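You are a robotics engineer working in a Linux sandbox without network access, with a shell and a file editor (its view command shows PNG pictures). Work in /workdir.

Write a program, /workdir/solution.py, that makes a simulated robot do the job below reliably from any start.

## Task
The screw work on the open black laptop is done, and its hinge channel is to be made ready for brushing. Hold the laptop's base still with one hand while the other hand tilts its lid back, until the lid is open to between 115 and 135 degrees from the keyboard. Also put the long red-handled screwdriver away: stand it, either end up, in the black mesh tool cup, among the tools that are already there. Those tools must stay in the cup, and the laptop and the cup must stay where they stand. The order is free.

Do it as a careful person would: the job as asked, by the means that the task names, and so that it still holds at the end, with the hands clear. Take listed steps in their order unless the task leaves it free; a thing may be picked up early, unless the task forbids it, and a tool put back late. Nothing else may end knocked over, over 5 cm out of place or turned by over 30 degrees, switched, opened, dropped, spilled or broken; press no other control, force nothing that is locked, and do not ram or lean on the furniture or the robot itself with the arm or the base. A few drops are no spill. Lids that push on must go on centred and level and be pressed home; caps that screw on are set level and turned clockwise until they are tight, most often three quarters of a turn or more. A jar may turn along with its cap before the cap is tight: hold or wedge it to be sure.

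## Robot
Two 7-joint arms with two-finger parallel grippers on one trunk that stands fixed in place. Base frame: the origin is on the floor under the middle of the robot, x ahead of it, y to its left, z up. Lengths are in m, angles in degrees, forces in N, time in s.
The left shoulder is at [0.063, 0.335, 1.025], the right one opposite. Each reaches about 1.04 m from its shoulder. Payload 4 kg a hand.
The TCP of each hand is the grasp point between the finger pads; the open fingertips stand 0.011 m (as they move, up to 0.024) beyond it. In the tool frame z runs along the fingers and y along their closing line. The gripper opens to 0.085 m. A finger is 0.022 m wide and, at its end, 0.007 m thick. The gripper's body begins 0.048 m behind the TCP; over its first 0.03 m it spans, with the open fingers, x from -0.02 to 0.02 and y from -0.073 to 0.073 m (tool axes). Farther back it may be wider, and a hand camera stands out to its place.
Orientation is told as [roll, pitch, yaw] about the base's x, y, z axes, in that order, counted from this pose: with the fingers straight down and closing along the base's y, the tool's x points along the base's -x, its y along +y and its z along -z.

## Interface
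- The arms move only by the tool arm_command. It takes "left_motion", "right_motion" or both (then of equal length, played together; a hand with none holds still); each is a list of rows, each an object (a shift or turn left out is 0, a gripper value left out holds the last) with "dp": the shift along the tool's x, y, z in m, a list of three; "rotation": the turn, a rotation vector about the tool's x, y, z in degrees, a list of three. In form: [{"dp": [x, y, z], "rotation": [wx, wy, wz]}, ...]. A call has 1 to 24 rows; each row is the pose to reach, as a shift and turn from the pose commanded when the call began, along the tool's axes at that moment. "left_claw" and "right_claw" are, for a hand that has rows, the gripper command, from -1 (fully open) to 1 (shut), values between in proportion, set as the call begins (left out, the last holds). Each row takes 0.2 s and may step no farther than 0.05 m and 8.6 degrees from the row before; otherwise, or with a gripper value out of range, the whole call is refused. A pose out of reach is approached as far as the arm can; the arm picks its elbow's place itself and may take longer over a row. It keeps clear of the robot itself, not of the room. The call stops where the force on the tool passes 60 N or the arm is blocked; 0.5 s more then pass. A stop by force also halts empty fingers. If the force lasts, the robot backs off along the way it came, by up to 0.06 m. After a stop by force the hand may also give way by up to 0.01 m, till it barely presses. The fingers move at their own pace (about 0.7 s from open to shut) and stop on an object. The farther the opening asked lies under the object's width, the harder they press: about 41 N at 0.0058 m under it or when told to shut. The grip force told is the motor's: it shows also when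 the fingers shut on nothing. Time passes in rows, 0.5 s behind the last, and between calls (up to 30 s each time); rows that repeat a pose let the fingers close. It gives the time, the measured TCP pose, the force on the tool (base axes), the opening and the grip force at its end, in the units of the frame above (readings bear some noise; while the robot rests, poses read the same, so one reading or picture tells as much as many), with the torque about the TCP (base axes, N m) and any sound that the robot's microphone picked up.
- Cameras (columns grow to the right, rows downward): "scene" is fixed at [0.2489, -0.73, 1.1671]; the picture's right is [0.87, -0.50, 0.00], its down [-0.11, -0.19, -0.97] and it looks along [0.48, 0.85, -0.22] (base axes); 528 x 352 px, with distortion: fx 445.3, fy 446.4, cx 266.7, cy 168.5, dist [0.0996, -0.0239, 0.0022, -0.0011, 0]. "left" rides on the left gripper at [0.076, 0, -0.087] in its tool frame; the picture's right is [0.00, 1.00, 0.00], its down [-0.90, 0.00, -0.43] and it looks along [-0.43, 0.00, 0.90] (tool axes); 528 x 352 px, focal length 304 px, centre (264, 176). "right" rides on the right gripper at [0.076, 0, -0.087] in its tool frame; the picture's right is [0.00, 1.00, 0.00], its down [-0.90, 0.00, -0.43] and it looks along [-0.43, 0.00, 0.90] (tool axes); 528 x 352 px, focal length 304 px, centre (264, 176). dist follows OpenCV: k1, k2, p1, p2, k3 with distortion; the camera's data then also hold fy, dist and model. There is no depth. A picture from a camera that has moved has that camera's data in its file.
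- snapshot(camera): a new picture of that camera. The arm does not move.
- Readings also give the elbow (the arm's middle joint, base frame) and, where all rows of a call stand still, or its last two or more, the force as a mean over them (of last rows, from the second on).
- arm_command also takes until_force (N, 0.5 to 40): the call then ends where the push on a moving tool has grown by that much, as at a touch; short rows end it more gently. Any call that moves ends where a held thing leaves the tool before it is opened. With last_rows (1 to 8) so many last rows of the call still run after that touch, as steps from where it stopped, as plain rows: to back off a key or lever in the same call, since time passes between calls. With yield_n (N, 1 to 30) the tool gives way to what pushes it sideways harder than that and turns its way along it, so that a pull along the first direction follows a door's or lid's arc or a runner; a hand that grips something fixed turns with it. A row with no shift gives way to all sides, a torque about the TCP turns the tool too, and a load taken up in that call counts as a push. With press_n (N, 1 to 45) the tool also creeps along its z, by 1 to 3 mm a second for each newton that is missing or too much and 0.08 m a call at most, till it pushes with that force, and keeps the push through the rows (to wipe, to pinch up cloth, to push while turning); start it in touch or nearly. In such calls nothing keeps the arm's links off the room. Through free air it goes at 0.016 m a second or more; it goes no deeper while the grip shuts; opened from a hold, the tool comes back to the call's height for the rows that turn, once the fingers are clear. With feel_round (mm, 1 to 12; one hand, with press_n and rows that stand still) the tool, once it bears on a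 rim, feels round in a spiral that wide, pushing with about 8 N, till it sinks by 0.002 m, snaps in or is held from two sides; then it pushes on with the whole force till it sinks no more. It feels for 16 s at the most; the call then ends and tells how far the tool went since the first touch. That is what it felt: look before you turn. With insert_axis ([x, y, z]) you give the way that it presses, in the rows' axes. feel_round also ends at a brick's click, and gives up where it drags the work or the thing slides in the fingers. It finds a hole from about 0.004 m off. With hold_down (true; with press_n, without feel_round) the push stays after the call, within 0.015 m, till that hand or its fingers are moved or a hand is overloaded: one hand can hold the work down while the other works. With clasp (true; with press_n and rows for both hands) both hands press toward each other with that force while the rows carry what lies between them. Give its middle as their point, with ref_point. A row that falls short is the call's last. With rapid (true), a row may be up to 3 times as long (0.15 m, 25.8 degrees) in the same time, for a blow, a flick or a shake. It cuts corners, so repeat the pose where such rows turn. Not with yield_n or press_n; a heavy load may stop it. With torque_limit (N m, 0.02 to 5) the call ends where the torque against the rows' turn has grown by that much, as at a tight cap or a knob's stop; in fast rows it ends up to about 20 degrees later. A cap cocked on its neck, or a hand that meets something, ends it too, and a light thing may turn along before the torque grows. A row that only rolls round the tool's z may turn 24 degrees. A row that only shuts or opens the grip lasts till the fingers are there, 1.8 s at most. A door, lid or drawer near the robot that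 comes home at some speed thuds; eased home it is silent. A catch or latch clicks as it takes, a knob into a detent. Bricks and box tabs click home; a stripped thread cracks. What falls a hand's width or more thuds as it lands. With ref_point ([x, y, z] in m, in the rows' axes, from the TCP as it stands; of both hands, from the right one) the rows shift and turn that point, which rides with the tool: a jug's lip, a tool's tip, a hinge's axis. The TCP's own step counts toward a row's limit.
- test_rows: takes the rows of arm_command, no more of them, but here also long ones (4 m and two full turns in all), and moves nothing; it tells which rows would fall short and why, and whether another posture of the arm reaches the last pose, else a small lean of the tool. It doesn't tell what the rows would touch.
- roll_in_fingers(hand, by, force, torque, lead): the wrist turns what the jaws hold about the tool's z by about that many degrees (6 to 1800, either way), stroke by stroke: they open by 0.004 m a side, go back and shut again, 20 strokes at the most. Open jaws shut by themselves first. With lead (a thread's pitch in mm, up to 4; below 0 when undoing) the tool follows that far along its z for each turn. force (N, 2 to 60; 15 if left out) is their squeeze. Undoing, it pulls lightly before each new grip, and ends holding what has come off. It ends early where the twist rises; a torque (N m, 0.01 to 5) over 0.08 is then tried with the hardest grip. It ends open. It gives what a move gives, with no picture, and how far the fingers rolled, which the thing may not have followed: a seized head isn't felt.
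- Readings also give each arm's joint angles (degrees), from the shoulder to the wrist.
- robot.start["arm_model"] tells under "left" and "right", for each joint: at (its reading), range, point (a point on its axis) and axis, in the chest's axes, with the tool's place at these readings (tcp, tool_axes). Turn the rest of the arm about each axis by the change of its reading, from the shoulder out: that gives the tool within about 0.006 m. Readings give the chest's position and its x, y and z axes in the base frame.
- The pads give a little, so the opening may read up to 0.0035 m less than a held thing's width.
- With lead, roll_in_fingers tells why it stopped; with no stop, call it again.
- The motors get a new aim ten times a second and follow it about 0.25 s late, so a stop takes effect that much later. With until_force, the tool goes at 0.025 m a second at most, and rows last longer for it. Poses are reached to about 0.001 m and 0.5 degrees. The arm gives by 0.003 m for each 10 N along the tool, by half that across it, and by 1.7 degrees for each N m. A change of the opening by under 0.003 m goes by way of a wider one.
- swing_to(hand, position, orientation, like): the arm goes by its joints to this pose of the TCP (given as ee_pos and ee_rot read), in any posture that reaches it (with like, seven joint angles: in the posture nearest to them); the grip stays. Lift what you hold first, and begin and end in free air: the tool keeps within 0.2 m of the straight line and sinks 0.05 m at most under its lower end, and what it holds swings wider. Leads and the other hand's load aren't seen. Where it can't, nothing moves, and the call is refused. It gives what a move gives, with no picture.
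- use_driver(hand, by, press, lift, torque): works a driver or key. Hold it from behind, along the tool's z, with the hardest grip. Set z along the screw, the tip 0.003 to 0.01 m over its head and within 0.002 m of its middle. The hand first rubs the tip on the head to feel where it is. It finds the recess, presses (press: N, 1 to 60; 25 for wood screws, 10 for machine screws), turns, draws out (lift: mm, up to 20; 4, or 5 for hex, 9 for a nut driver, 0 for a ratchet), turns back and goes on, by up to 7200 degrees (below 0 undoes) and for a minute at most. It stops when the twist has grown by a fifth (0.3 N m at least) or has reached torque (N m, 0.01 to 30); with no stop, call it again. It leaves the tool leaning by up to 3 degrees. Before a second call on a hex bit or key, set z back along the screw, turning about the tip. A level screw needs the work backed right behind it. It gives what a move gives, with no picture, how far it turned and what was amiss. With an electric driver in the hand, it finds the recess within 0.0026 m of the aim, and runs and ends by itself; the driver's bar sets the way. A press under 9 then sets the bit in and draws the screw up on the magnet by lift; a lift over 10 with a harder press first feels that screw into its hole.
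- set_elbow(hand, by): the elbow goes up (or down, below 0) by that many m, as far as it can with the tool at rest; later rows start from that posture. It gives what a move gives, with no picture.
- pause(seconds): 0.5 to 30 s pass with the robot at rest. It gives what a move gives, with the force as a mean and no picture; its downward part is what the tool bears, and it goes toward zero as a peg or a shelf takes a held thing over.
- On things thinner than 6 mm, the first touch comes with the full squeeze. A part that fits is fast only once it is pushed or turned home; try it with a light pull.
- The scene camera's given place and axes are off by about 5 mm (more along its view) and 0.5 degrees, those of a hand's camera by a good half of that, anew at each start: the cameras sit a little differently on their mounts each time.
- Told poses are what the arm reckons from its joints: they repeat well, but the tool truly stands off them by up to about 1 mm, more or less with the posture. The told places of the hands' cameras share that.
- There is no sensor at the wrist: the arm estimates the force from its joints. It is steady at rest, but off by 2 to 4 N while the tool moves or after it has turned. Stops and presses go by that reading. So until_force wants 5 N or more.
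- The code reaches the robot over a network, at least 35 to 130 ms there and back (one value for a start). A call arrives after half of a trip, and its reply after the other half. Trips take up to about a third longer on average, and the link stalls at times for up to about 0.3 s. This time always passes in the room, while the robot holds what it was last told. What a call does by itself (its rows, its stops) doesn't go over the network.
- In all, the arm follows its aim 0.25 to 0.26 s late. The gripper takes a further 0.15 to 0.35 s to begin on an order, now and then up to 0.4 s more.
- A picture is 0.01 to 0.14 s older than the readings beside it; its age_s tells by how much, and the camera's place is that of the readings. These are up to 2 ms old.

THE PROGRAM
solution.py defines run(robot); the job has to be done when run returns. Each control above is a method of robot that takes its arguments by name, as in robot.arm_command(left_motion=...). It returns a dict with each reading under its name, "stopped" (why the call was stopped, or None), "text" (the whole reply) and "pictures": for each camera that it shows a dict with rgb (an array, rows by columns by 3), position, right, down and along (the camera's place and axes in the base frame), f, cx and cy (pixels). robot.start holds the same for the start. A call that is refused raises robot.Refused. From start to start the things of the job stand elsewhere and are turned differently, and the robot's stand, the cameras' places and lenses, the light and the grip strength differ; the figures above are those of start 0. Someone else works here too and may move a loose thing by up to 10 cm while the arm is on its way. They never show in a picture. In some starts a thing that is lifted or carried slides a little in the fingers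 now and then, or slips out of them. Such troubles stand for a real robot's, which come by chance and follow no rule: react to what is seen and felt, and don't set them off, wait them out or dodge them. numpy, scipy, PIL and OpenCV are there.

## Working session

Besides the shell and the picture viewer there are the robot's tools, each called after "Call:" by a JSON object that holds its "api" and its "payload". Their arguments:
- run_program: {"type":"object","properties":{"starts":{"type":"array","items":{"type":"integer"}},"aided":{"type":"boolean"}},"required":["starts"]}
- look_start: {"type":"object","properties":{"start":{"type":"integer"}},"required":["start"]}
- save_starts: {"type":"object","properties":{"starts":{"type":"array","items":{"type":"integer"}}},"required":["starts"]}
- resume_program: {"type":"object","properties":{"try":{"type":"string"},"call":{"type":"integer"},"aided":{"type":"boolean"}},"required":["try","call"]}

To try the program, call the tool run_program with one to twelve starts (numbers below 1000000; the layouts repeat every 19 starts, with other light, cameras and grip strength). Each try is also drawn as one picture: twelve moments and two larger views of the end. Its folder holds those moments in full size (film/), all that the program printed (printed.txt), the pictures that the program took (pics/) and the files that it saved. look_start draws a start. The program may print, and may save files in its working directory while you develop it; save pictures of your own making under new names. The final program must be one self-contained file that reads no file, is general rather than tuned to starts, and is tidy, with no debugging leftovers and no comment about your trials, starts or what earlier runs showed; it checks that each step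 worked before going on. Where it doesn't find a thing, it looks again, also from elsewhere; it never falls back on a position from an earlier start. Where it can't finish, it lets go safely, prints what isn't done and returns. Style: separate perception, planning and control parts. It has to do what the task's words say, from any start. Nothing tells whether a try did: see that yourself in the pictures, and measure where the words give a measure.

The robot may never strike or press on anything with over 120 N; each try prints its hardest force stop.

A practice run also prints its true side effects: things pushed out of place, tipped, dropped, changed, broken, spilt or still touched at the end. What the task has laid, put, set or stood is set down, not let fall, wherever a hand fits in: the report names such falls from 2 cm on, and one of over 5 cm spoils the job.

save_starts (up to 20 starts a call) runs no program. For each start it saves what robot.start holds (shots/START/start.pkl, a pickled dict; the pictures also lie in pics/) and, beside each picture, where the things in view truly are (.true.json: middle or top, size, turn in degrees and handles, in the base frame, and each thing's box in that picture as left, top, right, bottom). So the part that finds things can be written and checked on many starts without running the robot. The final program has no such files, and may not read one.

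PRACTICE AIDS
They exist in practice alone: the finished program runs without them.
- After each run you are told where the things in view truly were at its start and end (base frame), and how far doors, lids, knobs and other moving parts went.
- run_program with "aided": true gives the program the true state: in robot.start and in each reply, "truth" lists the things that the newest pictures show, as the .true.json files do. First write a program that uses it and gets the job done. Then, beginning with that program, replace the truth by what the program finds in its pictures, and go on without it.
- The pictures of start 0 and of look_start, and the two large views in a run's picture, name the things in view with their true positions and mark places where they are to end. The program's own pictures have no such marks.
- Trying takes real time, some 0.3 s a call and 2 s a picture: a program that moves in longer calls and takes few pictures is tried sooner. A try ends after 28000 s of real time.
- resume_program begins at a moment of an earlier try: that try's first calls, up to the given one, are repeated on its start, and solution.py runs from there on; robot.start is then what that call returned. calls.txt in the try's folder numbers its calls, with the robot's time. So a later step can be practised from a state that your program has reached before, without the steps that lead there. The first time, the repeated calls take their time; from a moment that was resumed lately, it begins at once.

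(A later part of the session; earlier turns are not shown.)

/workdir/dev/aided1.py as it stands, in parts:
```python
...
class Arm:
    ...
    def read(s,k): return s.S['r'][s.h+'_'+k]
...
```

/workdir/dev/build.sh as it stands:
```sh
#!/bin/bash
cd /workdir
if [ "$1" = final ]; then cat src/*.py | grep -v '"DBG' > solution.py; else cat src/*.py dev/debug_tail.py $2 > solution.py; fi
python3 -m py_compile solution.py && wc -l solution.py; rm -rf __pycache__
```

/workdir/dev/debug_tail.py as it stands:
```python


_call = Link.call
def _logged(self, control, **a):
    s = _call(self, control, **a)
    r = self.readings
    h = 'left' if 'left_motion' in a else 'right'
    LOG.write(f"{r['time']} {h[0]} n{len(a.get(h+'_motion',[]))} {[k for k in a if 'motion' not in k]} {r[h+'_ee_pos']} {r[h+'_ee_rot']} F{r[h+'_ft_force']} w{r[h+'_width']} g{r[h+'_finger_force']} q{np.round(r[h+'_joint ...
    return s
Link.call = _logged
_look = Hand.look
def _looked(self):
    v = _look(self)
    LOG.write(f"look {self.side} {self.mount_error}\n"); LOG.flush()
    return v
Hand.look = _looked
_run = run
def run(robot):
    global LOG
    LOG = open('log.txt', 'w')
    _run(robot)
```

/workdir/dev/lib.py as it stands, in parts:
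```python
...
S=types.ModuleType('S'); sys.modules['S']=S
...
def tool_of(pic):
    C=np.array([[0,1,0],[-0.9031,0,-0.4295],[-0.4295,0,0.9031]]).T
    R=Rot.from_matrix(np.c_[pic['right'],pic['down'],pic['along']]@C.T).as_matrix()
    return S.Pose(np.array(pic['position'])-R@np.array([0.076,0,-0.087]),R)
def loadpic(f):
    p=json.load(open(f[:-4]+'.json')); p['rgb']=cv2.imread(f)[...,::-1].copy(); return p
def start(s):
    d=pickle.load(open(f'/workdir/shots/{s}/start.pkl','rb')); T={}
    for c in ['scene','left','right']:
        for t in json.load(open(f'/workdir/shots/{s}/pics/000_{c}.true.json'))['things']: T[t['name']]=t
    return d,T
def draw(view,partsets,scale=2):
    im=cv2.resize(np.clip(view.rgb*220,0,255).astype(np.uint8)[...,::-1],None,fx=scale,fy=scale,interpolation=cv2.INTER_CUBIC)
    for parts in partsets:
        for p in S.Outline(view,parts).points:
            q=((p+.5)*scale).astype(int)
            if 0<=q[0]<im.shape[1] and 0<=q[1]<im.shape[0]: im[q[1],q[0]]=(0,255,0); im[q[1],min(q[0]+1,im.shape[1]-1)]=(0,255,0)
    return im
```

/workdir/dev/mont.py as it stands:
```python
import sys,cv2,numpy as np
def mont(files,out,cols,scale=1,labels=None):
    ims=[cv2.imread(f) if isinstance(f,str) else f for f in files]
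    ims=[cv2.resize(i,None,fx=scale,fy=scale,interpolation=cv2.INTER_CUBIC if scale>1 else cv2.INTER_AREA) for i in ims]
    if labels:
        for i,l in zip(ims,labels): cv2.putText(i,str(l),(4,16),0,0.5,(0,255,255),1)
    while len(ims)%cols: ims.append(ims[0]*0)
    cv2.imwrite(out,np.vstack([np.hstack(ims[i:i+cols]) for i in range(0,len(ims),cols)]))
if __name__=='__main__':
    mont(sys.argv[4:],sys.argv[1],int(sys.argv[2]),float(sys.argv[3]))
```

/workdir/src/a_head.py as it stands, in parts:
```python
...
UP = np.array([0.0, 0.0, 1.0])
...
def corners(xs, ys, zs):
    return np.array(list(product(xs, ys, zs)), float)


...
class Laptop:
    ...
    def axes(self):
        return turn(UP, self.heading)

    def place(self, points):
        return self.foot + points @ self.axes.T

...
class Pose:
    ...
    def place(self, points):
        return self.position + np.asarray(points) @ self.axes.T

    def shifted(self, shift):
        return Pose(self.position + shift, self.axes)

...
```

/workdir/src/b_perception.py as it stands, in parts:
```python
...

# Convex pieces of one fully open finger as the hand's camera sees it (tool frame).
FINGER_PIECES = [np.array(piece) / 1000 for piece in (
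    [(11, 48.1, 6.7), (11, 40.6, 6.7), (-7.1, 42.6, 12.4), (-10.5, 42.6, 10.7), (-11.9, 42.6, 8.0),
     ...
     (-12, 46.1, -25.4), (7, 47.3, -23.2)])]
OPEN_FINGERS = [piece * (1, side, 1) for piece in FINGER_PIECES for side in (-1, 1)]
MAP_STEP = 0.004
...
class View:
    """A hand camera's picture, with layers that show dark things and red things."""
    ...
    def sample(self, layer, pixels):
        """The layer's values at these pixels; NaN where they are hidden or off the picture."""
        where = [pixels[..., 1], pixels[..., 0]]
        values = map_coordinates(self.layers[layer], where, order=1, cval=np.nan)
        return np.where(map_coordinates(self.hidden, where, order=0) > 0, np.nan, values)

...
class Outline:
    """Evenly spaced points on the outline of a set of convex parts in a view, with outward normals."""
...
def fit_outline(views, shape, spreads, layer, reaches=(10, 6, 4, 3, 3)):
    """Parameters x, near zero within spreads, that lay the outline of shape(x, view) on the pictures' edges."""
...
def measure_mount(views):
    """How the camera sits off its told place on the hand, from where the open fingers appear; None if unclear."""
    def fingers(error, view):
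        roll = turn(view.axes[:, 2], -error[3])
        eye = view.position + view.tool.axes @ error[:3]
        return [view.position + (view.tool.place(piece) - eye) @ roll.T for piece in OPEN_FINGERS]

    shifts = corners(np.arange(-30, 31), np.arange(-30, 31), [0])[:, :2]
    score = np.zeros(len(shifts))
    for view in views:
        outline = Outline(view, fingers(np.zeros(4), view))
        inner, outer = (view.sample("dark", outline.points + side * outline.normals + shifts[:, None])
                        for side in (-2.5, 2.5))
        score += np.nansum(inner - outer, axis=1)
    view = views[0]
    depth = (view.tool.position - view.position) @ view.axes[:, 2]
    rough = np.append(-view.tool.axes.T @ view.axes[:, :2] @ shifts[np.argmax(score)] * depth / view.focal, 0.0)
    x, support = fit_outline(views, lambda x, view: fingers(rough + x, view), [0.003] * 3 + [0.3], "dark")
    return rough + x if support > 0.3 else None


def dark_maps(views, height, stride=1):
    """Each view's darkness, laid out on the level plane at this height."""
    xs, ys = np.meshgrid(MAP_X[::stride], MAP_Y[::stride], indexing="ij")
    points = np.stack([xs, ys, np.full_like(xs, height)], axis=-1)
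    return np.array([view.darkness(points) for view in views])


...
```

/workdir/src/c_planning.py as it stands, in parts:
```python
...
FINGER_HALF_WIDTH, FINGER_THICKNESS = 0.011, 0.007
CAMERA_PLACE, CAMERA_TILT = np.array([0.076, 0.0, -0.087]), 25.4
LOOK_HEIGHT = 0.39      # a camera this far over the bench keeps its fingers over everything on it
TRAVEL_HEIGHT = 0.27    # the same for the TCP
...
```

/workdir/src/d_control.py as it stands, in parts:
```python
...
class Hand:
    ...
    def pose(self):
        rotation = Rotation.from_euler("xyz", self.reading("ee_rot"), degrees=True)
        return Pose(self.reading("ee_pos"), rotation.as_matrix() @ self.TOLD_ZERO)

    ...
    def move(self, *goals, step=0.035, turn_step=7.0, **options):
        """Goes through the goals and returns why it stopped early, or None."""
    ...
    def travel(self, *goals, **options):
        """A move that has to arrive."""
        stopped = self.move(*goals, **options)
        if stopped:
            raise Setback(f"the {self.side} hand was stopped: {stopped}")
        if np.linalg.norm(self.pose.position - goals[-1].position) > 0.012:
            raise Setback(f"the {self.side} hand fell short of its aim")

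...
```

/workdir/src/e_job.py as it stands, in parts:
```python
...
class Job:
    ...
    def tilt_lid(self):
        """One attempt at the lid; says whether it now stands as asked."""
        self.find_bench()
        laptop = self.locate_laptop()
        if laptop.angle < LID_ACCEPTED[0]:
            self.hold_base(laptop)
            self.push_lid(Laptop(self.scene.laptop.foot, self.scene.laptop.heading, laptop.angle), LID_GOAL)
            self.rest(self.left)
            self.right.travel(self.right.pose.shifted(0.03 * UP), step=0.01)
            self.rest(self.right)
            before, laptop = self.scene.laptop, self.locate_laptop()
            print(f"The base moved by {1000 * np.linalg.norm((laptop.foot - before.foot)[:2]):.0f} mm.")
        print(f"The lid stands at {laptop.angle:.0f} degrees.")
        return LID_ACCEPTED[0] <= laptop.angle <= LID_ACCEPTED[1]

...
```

View /workdir/runs/005_start1/film.png

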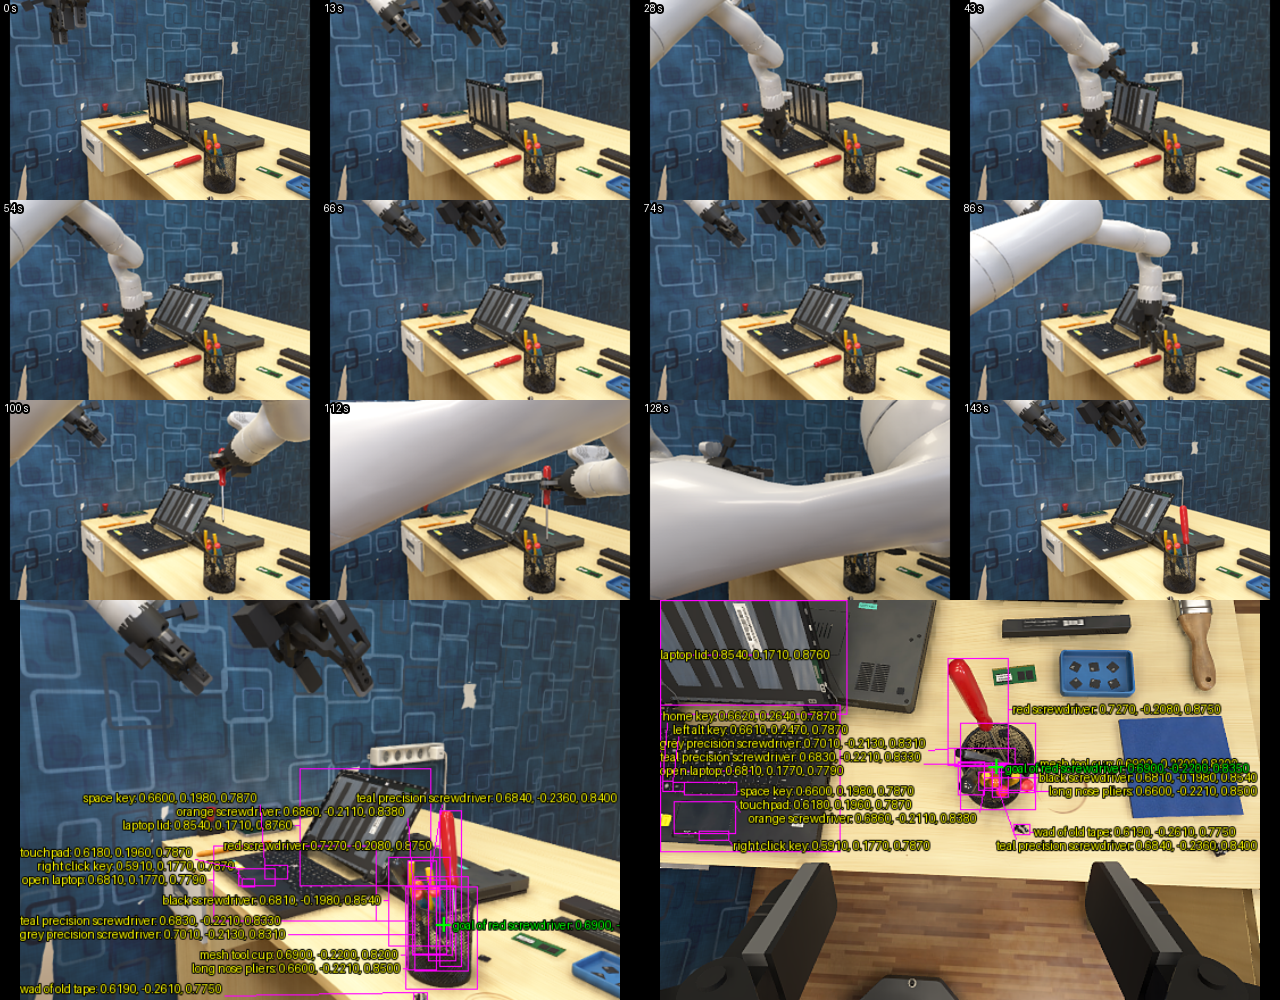

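```bash
cd /workdir && ls runs/005_start1 runs/005_start1/pics | grep -v json | tr '\n' ' '; cat runs/005_start1/log.txt | cut -c1-260
```

```text
runs/005_start1: calls.txt film film.png log.txt pics printed.txt solution.py  runs/005_start1/pics: 000_left.png 000_right.png 000_scene.png 004_right.png 008_left.png 010_left.png 012_right.png 015_left.png 017_left.png 040_left.png 045_right.png 047_left.png 049_right.png 052_right.png 054_right.png 057_right.png 061_right.png 072_left.png 076_left.png 089_right.png 092_left.png 5.4 r n24 ['right_claw'] [0.5216, -0.186, 1.1571] [-3.4, 35.7, -165.7] F[4.2, -0.2, -1.0] w0.0851 g0.0 q[27, -2, 11, 98, -3, 47, 1]  
6.5 r n2 ['right_claw'] [0.5366, -0.1944, 1.1555] [-3.2, 39.0, -179.2] F[5.1, -2.6, -1.1] w0.0851 g0.0 q[28, -1, 6, 100, 15, 44, -27]  
look right None
12.6 l n24 ['left_claw'] [0.5283, 0.2374, 1.1562] [12.6, 39.0, 164.4] F[-2.4, 1.7, 2.8] w0.0851 g0.0 q[-7, -1, -2, 101, -32, 51, 39]  
13.6 l n2 ['left_claw'] [0.5402, 0.2383, 1.1571] [13.9, 41.9, 178.7] F[-2.0, 1.7, 2.7] w0.0851 g0.1 q[-5, -3, -6, 105, -23, 38, 18]  
look left [-0.00253487  0.00052454  0.00417774 -0.14964463]
15.0 l n1 ['left_claw'] [0.5392, 0.239, 1.1558] [13.8, 41.9, 178.6] F[-2.3, 2.2, 2.1] w0.0851 g0.0 q[-5, -4, -6, 106, -23, 38, 18]  
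look left [-0.00253487  0.00052454  0.00417774 -0.14964463]
15.9 r n1 ['right_claw'] [0.5351, -0.1953, 1.1547] [-3.7, 39.3, -179.5] F[6.8, -1.4, -0.9] w0.0851 g0.1 q[28, -1, 6, 101, 15, 43, -27]  
look right None
18.2 l n3 ['left_claw'] [0.6213, 0.2802, 1.1615] [13.5, 42.5, 178.4] F[-0.4, 0.7, 1.5] w0.0851 g0.3 q[-7, 7, -3, 94, -27, 41, 26]  
look left [-0.00253487  0.00052454  0.00417774 -0.14964463]
22.4 r n17 ['right_claw'] [0.6098, 0.0915, 0.8435] [0.1, 16.2, -142.3] F[4.1, -1.2, -0.8] w0.0 g21.4 q[36, 52, -4, 66, 4, 46, -2]  
look left [-0.00253487  0.00052454  0.00417774 -0.14964463]
28.1 r n24 ['until_force'] [0.6092, 0.0913, 0.8147] [-0.1, 15.8, -141.9] F[-1.7, -1.4, -0.5] w0.0 g16.3 q[35, 54, -4, 67, 4, 43, -2] stopped in row 24 (right hand): the force on the tool changed by as much as was asked; the commanded pose now lies on the row's
29.6 r n5 ['press_n', 'hold_down', 'insert_axis'] [0.6093, 0.0914, 0.8146] [-0.1, 15.9, -141.9] F[-8.1, -6.0, 15.8] w0.0 g17.0 q[35, 54, -4, 67, 4, 43, -2]  
32.1 l n5 ['left_claw'] [0.7167, 0.2193, 1.0499] [0.1, 44.9, 178.7] F[-1.1, 1.0, 3.4] w0.0 g21.5 q[24, 24, 15, 93, 5, 19, -15]  
35.9 l n12 ['until_force'] [0.7163, 0.2187, 0.9912] [0.1, 44.9, 178.8] F[-0.5, 3.2, -0.4] w0.0 g21.7 q[25, 28, 16, 99, 5, 10, -16]  
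39.0 l n13 ['until_force'] [0.7595, 0.2184, 0.9967] [0.1, 44.8, 178.7] F[-0.4, -4.6, -1.0] w0.0 g17.2 q[20, 32, 13, 89, 4, 14, -14]  
43.0 l n13 ['until_force'] [0.8054, 0.2176, 0.9923] [-0.2, 45.6, 179.0] F[-1.3, 2.1, 0.5] w0.0 g21.7 q[18, 38, 12, 80, 3, 17, -14]  
46.0 l n12 ['until_force'] [0.8444, 0.2163, 0.9797] [0.0, 44.8, 178.7] F[-0.4, -2.2, -0.2] w0.0 g17.4 q[15, 44, 9, 71, 2, 21, -12]  
49.0 l n12 ['until_force'] [0.8792, 0.2155, 0.9595] [0.0, 44.9, 178.7] F[-0.8, -0.3, 1.9] w0.0 g16.8 q[14, 50, 8, 63, 2, 23, -11]  
50.3 l n4 [] [0.8512, 0.216, 0.9879] [0.0, 44.9, 178.7] F[0.7, -0.1, 0.9] w0.0 g21.8 q[15, 44, 9, 69, 2, 23, -11]  
51.3 l n2 [] [0.8504, 0.2159, 1.0472] [0.0, 44.8, 178.7] F[0.0, 0.9, 0.2] w0.0 g21.5 q[15, 41, 8, 63, 2, 32, -10]  
54.0 l n10 ['left_claw'] [0.539, 0.2387, 1.1551] [14.2, 42.1, 178.8] F[-1.2, 1.4, 0.7] w0.0851 g0.1 q[-5, -4, -6, 106, -24, 38, 19]  
55.5 r n4 [] [0.6093, 0.0907, 0.8318] [-0.1, 15.8, -142.0] F[-0.8, -1.4, -0.9] w0.0 g21.9 q[35, 52, -4, 67, 4, 45, -2]  
56.3 l n1 ['left_claw'] [0.54, 0.2388, 1.1577] [14.2, 42.0, 179.3] F[-0.4, 1.4, 0.9] w0.0851 g0.0 q[-5, -4, -6, 105, -23, 38, 17]  
58.5 r n8 [] [0.6088, 0.0907, 1.0406] [-0.1, 15.8, -141.9] F[0.1, -0.7, -2.5] w0.0 g22.2 q[36, 44, -4, 44, 3, 76, -1]  
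61.0 r n10 ['right_claw'] [0.5351, -0.1953, 1.1538] [-3.9, 39.0, -179.7] F[2.0, 1.2, -0.3] w0.0851 g0.1 q[27, -1, 6, 101, 14, 43, -27]  
63.0 l n3 ['left_claw'] [0.6226, 0.2748, 1.1576] [12.8, 43.0, 177.9] F[-0.1, 1.1, 0.6] w0.0851 g0.0 q[-7, 7, -4, 95, -26, 39, 25]  
look left [-0.00253487  0.00052454  0.00417774 -0.14964463]
64.5 l n3 ['left_claw'] [0.5393, 0.2396, 1.1564] [14.2, 42.4, 178.9] F[0.9, 1.4, 0.8] w0.0851 g0.0 q[-4, -4, -6, 106, -24, 38, 19]  
65.3 r n1 ['right_claw'] [0.5357, -0.1939, 1.155] [-3.6, 38.9, -179.5] F[2.0, 0.1, 0.4] w0.0851 g0.1 q[28, -1, 6, 100, 14, 44, -27]  
66.1 r n1 ['right_claw'] [0.5351, -0.1948, 1.1548] [-3.6, 38.9, -179.5] F[2.1, 0.3, 0.2] w0.0851 g0.0 q[27, -1, 6, 100, 14, 44, -27]  
look right None
68.7 l n1 ['left_claw'] [0.5402, 0.2389, 1.1564] [13.9, 41.9, 178.6] F[1.2, 2.1, 1.2] w0.0851 g0.0 q[-4, -3, -6, 105, -23, 38, 18]  
look left [-0.00253487  0.00052454  0.00417774 -0.14964463]
70.8 r n5 ['right_claw'] [0.659, -0.2217, 1.047] [0.1, 25.4, -179.9] F[0.4, -1.2, -0.4] w0.0851 g0.1 q[18, 24, 8, 80, 2, 50, -13]  
look right None
73.7 r n5 ['right_claw'] [0.5347, -0.1942, 1.1555] [-3.6, 39.2, -179.8] F[1.8, 0.6, 0.1] w0.0851 g0.1 q[28, -1, 6, 100, 15, 44, -28]  
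look right None
76.9 r n6 ['right_claw'] [0.6667, -0.1172, 1.0585] [-8.2, 26.0, -176.2] F[0.9, 0.6, 1.3] w0.0851 g0.0 q[20, 27, 3, 74, -4, 51, -10]  
look right None
79.8 r n3 ['right_claw'] [0.666, -0.0383, 1.0584] [8.1, 26.3, 176.1] F[0.3, -0.5, 0.5] w0.0851 g0.1 q[46, 41, 23, 53, 7, 71, -37]  
look right None
84.2 r n7 ['right_claw'] [0.6941, -0.0782, 0.9374] [-1.7, 1.7, -179.3] F[-0.6, -2.4, -0.5] w0.0483 g0.1 q[24, 58, 11, 33, -10, 88, -17]  
86.0 r n5 [] [0.6951, -0.0796, 0.8374] [0.4, -2.0, -179.7] F[-0.7, -0.2, -2.3] w0.0483 g0.0 q[24, 66, 10, 34, -10, 83, -18]  
look right None
87.3 r n2 [] [0.6942, -0.0798, 0.8191] [-0.3, -2.1, -179.7] F[-0.5, -0.6, -1.1] w0.0483 g0.1 q[24, 66, 10, 37, -10, 80, -17]  
90.5 r n13 ['until_force'] [0.6947, -0.08, 0.793] [0.0, -1.7, -179.7] F[1.3, -0.7, -0.4] w0.0483 g0.1 q[24, 67, 10, 39, -10, 76, -17]  
92.6 r n4 ['right_claw'] [0.6959, -0.0802, 0.7949] [0.2, -1.6, -179.7] F[1.6, 0.7, 0.6] w0.0224 g26.6 q[24, 67, 10, 38, -10, 77, -17]  
94.0 r n4 [] [0.696, -0.0802, 0.8389] [0.3, -1.9, -179.7] F[-0.8, -0.2, -2.8] w0.0221 g26.9 q[24, 66, 10, 34, -10, 83, -18]  
99.5 r n24 [] [0.7384, -0.1776, 1.0885] [-9.8, 68.1, -126.2] F[2.4, 2.7, 0.7] w0.0221 g27.0 q[-33, 50, -46, 73, -42, 48, 92]  
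100.7 r n3 [] [0.7454, -0.1936, 1.1032] [-19.9, 78.6, -126.2] F[2.2, 3.5, 0.5] w0.0221 g26.7 q[-34, 61, -50, 60, -41, 63, 96]  
105.4 l n9 ['left_claw'] [0.4972, -0.0495, 1.0685] [3.5, 86.1, 142.2] F[0.6, 2.0, 0.2] w0.0851 g0.0 q[62, 30, 29, 140, 6, -74, -16]  
look left [-0.00253487  0.00052454  0.00417774 -0.14964463]
106.6 r n1 [] [0.747, -0.1895, 1.1001] [-16.6, 76.3, -122.6] F[3.1, 0.6, -0.6] w0.0221 g26.2 q[-32, 60, -48, 58, -40, 64, 94]  
109.6 r n12 ['until_force'] [0.7402, -0.2007, 1.0428] [-16.6, 76.3, -122.7] F[-1.7, 0.1, 1.6] w0.0221 g26.7 q[-34, 64, -49, 63, -39, 61, 101]  
110.3 l n1 ['left_claw'] [0.4974, -0.0491, 1.0679] [3.4, 86.2, 141.9] F[1.6, 1.5, -1.1] w0.0851 g0.1 q[62, 30, 29, 140, 6, -74, -16]  
look left [-0.00253487  0.00052454  0.00417774 -0.14964463]
111.5 r n2 [] [0.7392, -0.2008, 1.0372] [-16.7, 76.8, -122.8] F[-1.1, -0.4, 1.3] w0.0221 g27.2 q[-35, 65, -49, 63, -40, 61, 102]  
116.9 r n24 ['until_force'] [0.7322, -0.2103, 0.9795] [-16.7, 76.8, -122.8] F[1.7, 2.0, -0.5] w0.0221 g26.1 q[-36, 70, -49, 66, -39, 59, 108]  
121.1 r n18 ['until_force'] [0.7268, -0.2187, 0.9357] [-16.6, 76.7, -122.7] F[0.5, 1.0, 0.4] w0.0221 g27.2 q[-37, 74, -48, 67, -38, 58, 112]  
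124.4 r n18 ['until_force'] [0.7255, -0.2202, 0.9288] [-16.4, 76.8, -122.5] F[-0.4, -1.5, 0.4] w0.0221 g27.0 q[-38, 74, -48, 67, -38, 58, 112] stopped in row 14 (right hand): the force on the tool changed by as much as was asked; the commanded pose now lies on
126.2 r n4 ['right_claw'] [0.7255, -0.2202, 0.9289] [-16.4, 76.8, -122.5] F[-1.1, -1.7, -0.7] w0.032 g0.0 q[-38, 74, -48, 67, -38, 58, 112]  
127.8 r n3 ['right_claw'] [0.7255, -0.2201, 0.9289] [-16.4, 76.8, -122.5] F[-0.9, -1.6, -0.6] w0.0461 g0.1 q[-38, 74, -48, 67, -38, 58, 112]  
129.9 r n8 [] [0.7072, -0.2863, 0.9442] [-16.3, 76.8, -122.5] F[1.1, 0.0, -1.5] w0.0461 g0.1 q[-43, 73, -48, 66, -36, 65, 111]  
131.3 r n4 [] [0.7078, -0.2855, 1.0389] [-16.2, 76.7, -122.3] F[-1.6, 0.2, -1.5] w0.0461 g0.0 q[-43, 65, -49, 64, -37, 68, 103]  
132.9 r n4 ['right_claw'] [0.6364, -0.3732, 1.0495] [-0.5, 60.0, -110.1] F[-1.9, -1.0, -0.3] w0.0848 g0.0 q[-52, 50, -44, 71, -29, 72, 100]  
look right None
135.8 l n1 ['left_claw'] [0.4973, -0.0492, 1.068] [3.4, 86.2, 141.9] F[1.2, -0.2, -1.7] w0.0851 g0.1 q[62, 30, 29, 140, 6, -74, -16]  
look left [-0.00253487  0.00052454  0.00417774 -0.14964463]
139.1 l n9 ['left_claw'] [0.5383, 0.2385, 1.1575] [14.1, 41.9, 178.8] F[1.0, 1.0, 0.8] w0.0851 g0.1 q[63, -9, 53, 107, -4, 36, 1]  
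142.7 r n11 ['right_claw'] [0.5356, -0.1949, 1.1549] [-3.4, 38.7, -179.4] F[-0.2, -3.2, -1.6] w0.0848 g0.1 q[-23, 0, -45, 99, 14, 44, -27]  
```

```bash
cd /workdir && cat > dev/t4.py <<'E'
from lib import *
run=sys.argv[1]; side=sys.argv[2]
fs=sorted(glob.glob(f'/workdir/runs/{run}/pics/*_{side}.png'))[:6]
ims=[]
for f in fs:
    p=loadpic(f); v=S.View(p,tool_of(p))
    print(f[-14:],S.measure_mount([v]), p.get('age_s'))
    ims.append(draw(v,[[v.tool.place(q) for q in S.OPEN_FINGERS]],1))
cv2.imwrite('a.png',np.vstack([np.hstack(ims[:3]),np.hstack(ims[3:6])]))
E
cd dev && python3 t4.py 005_start1 right
```

```text
/000_right.png [ 0.0046  0.0033 -0.0007  0.294 ] 0.026
/004_right.png [ 0.0047 -0.0041 -0.0013 -0.039 ] 0.038
/012_right.png [ 0.0047 -0.0041 -0.0012  0.0154] 0.044
/045_right.png [ 0.0046 -0.0042 -0.0012 -0.0561] 0.027
/049_right.png [-0.0027 -0.0003 -0.002   0.132 ] 0.035
/052_right.png [ 0.0046 -0.0041 -0.001   0.0117] 0.045
```

View /workdir/dev/a.png

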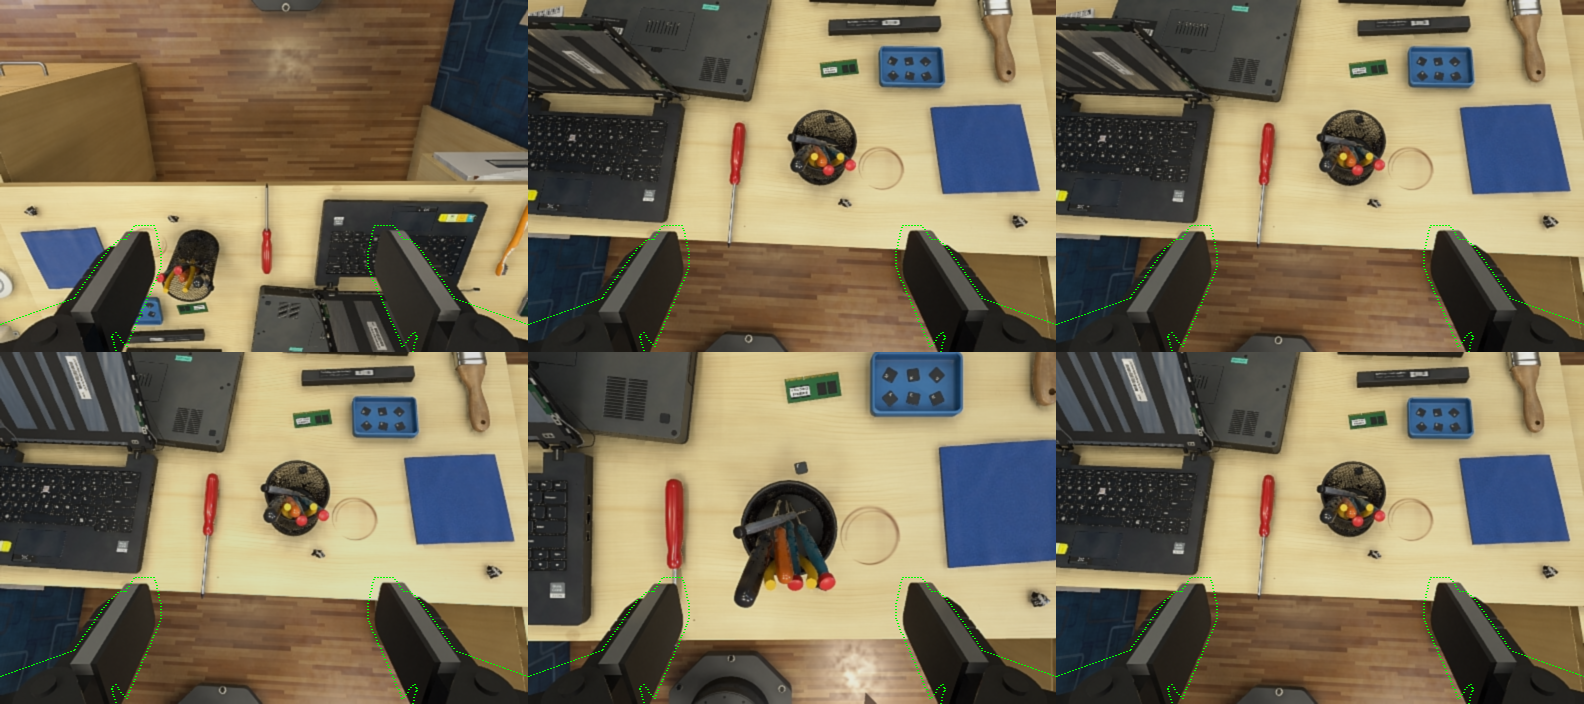

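```bash
cd /workdir && python3 - <<'E'
p='src/b_perception.py'; s=open(p).read()
old=s[s.index("    shifts = corners(np.arange(-30, 31)"):s.index("def dark_maps(")]
new='''    def best_across(forward):
        """The best match, and its error, among the cameras that sit this much farther along their view."""
        camera = views[0].tool.axes.T @ views[0].axes
        error = np.append(forward * camera[:, 2], 0.0)
        shifts = corners(np.arange(-30, 31), np.arange(-30, 31), [0])[:, :2]
        score = np.zeros(len(shifts))
        for view in views:
            outline = Outline(view, fingers(error, view), 6.0)
            inner, outer = (view.sample("dark", outline.points + side * outline.normals + shifts[:, None])
                            for side in (-2.0, 2.0))
            score += np.nansum(inner - outer, axis=1)
        depth = -CAMERA_PLACE @ camera[:, 2] - forward
        return score.max(), error - np.append(camera[:, :2] @ shifts[np.argmax(score)] * depth / views[0].focal, 0.0)

    rough = max(map(best_across, np.arange(-0.015, 0.016, 0.002)), key=lambda match: match[0])[1]
    x, support = fit_outline(views, lambda x, view: fingers(rough + x, view), [0.003] * 3 + [0.3], "dark", (5, 4, 3))
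    print("DBG mount", np.round(rough + x, 4), round(support, 2))
    return rough + x if support > 0.4 else None


'''
s=s.replace(old,new)
s=s.replace("# Convex pieces of one fully open finger","CAMERA_PLACE, CAMERA_TILT = np.array([0.076, 0.0, -0.087]), 25.4\n# Convex pieces of one fully open finger")
open(p,'w').write(s)
p='src/c_planning.py'; s=open(p).read()
s=s.replace("CAMERA_PLACE, CAMERA_TILT = np.array([0.076, 0.0, -0.087]), 25.4\n","")
open(p,'w').write(s)
E
cd dev && python3 t4.py 005_start1 right | grep DBG; python3 t4.py 005_start1 left | grep DBG; cat > t5.py <<'E'
from lib import *
import io,contextlib
from multiprocessing import Pool
def f(s):
    d,T=start(s); o=[]
    for c in ['left','right']:
        p=d['pictures'][c]; b=io.StringIO(); t=time.time()
        with contextlib.redirect_stdout(b): e=S.measure_mount([S.View(p,tool_of(p))])
        o.append((s,c,e,b.getvalue().split()[-1],time.time()-t))
    return o
R=sum(Pool(4).map(f,range(39)),[])
print([(s,c,u) for s,c,e,u,t in R if e is None or float(u)<.5], np.mean([r[4] for r in R]))
C=np.array([[0,1,0],[-0.9031,0,-0.4295],[-0.4295,0,0.9031]]).T
E=np.array([np.append(e[:3]@C*1000,e[3]) for s,c,e,u,t in R if e is not None]); print(E.mean(0),np.median(E,0),E.std(0),E.min(0),E.max(0),len(E))
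E
python3 t5.py; nproc
```

```text
DBG mount [-0.0028 -0.0004  0.0075  0.0945] 0.58
DBG mount [-0.0026 -0.0003  0.0069  0.162 ] 0.69
DBG mount [-0.0026 -0.0003  0.0069  0.1685] 0.67
DBG mount [-0.0027 -0.0003  0.0071  0.184 ] 0.68
DBG mount [-0.0028 -0.0003  0.0072  0.166 ] 0.77
DBG mount [-0.0027 -0.0003  0.0071  0.1731] 0.68
DBG mount [-0.0023  0.0006  0.0039 -0.1035] 0.72
DBG mount [-0.0023  0.0005  0.0039 -0.1168] 0.68
DBG mount [-0.0023  0.0005  0.0039 -0.119 ] 0.67
DBG mount [-0.0023  0.0006  0.0039 -0.1272] 0.75
DBG mount [-0.0024  0.0006  0.0039 -0.0823] 0.64
DBG mount [-0.0023  0.0006  0.004  -0.1287] 0.76
[(3, 'right', '0.47'), (4, 'right', '0.46'), (6, 'right', '0.45'), (7, 'right', '0.44'), (9, 'right', '0.49'), (10, 'right', '0.46'), (11, 'right', '0.43'), (12, 'left', '0.48'), (12, 'right', '0.37'), (13, 'right', '0.45'), (15, 'right', '0.43'), (16, 'right', '0.46'), (17, 'right', '0.4'), (18, 'right', '0.49'), (19, 'right', '0.45'), (20, 'right', '0.48'), (23, 'right', '0.44'), (25, 'right', '0.45'), (27, 'right', '0.44'), (32, 'right', '0.46'), (34, 'right', '0.41'), (35, 'left', '0.49'), (35, 'right', '0.4'), (37, 'right', '0.47'), (38, 'right', '0.31')] 3.003332128891578
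[0.1185 0.1234 1.8638 0.0287] [-0.0201  0.1826  1.5957  0.0348] [2.0008 1.4954 3.4498 0.1276] [-4.7544 -4.3071 -4.8079 -0.2841] [ 7.0696  3.3969 11.1693  0.39  ] 75
2
```

```bash
cd /workdir && python3 - <<'E'
import re,numpy as np
p='src/b_perception.py'; s=open(p).read()
a=s.index("FINGER_PIECES = ["); b=s.index("OPEN_FINGERS = ")
blk=s[a:b]
def sh(m):
    x,y,z=map(float,m.groups()); f=lambda v:('%.1f'%v).rstrip('0').rstrip('.')
    return f"({f(x+0.7)}, {f(y)}, {f(z-1.4)})"
blk=re.sub(r"\((-?[\d.]+), (-?[\d.]+), (-?[\d.]+)\)",sh,blk); print(blk)
s=s[:a]+blk+s[b:]
open(p,'w').write(s)
p='src/e_job.py'; s=open(p).read()
s=s.replace("self.right.travel(self.right.pose.shifted(0.03 * UP), step=0.01)","self.right.move(self.right.pose.shifted(0.04 * UP), step=0.01)")
open(p,'w').write(s)
E
dev/build.sh
```

```text
FINGER_PIECES = [np.array(piece) / 1000 for piece in (
    [(11.7, 48.1, 5.3), (11.7, 40.6, 5.3), (-6.4, 42.6, 11), (-9.8, 42.6, 9.3), (-11.2, 42.6, 6.6),
     (-11.1, 42.6, -26.4), (11.7, 48, -27.7)],
    [(7.7, 50.8, 2.6), (7.7, 53.3, 2.3), (7.7, 54.7, -2.5), (7.7, 54.6, -24.9), (-6.3, 45.4, -28.8), (0.7, 46, -3.4)],
    [(12.7, 50.7, -29.7), (12.7, 58.7, -37.5), (12.7, 71.2, -41.8), (0.7, 68.5, -50.5), (-11.3, 33.1, -44.1),
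     (-11.3, 46.1, -26.8), (7.7, 47.3, -24.6)])]

1241 solution.py
```

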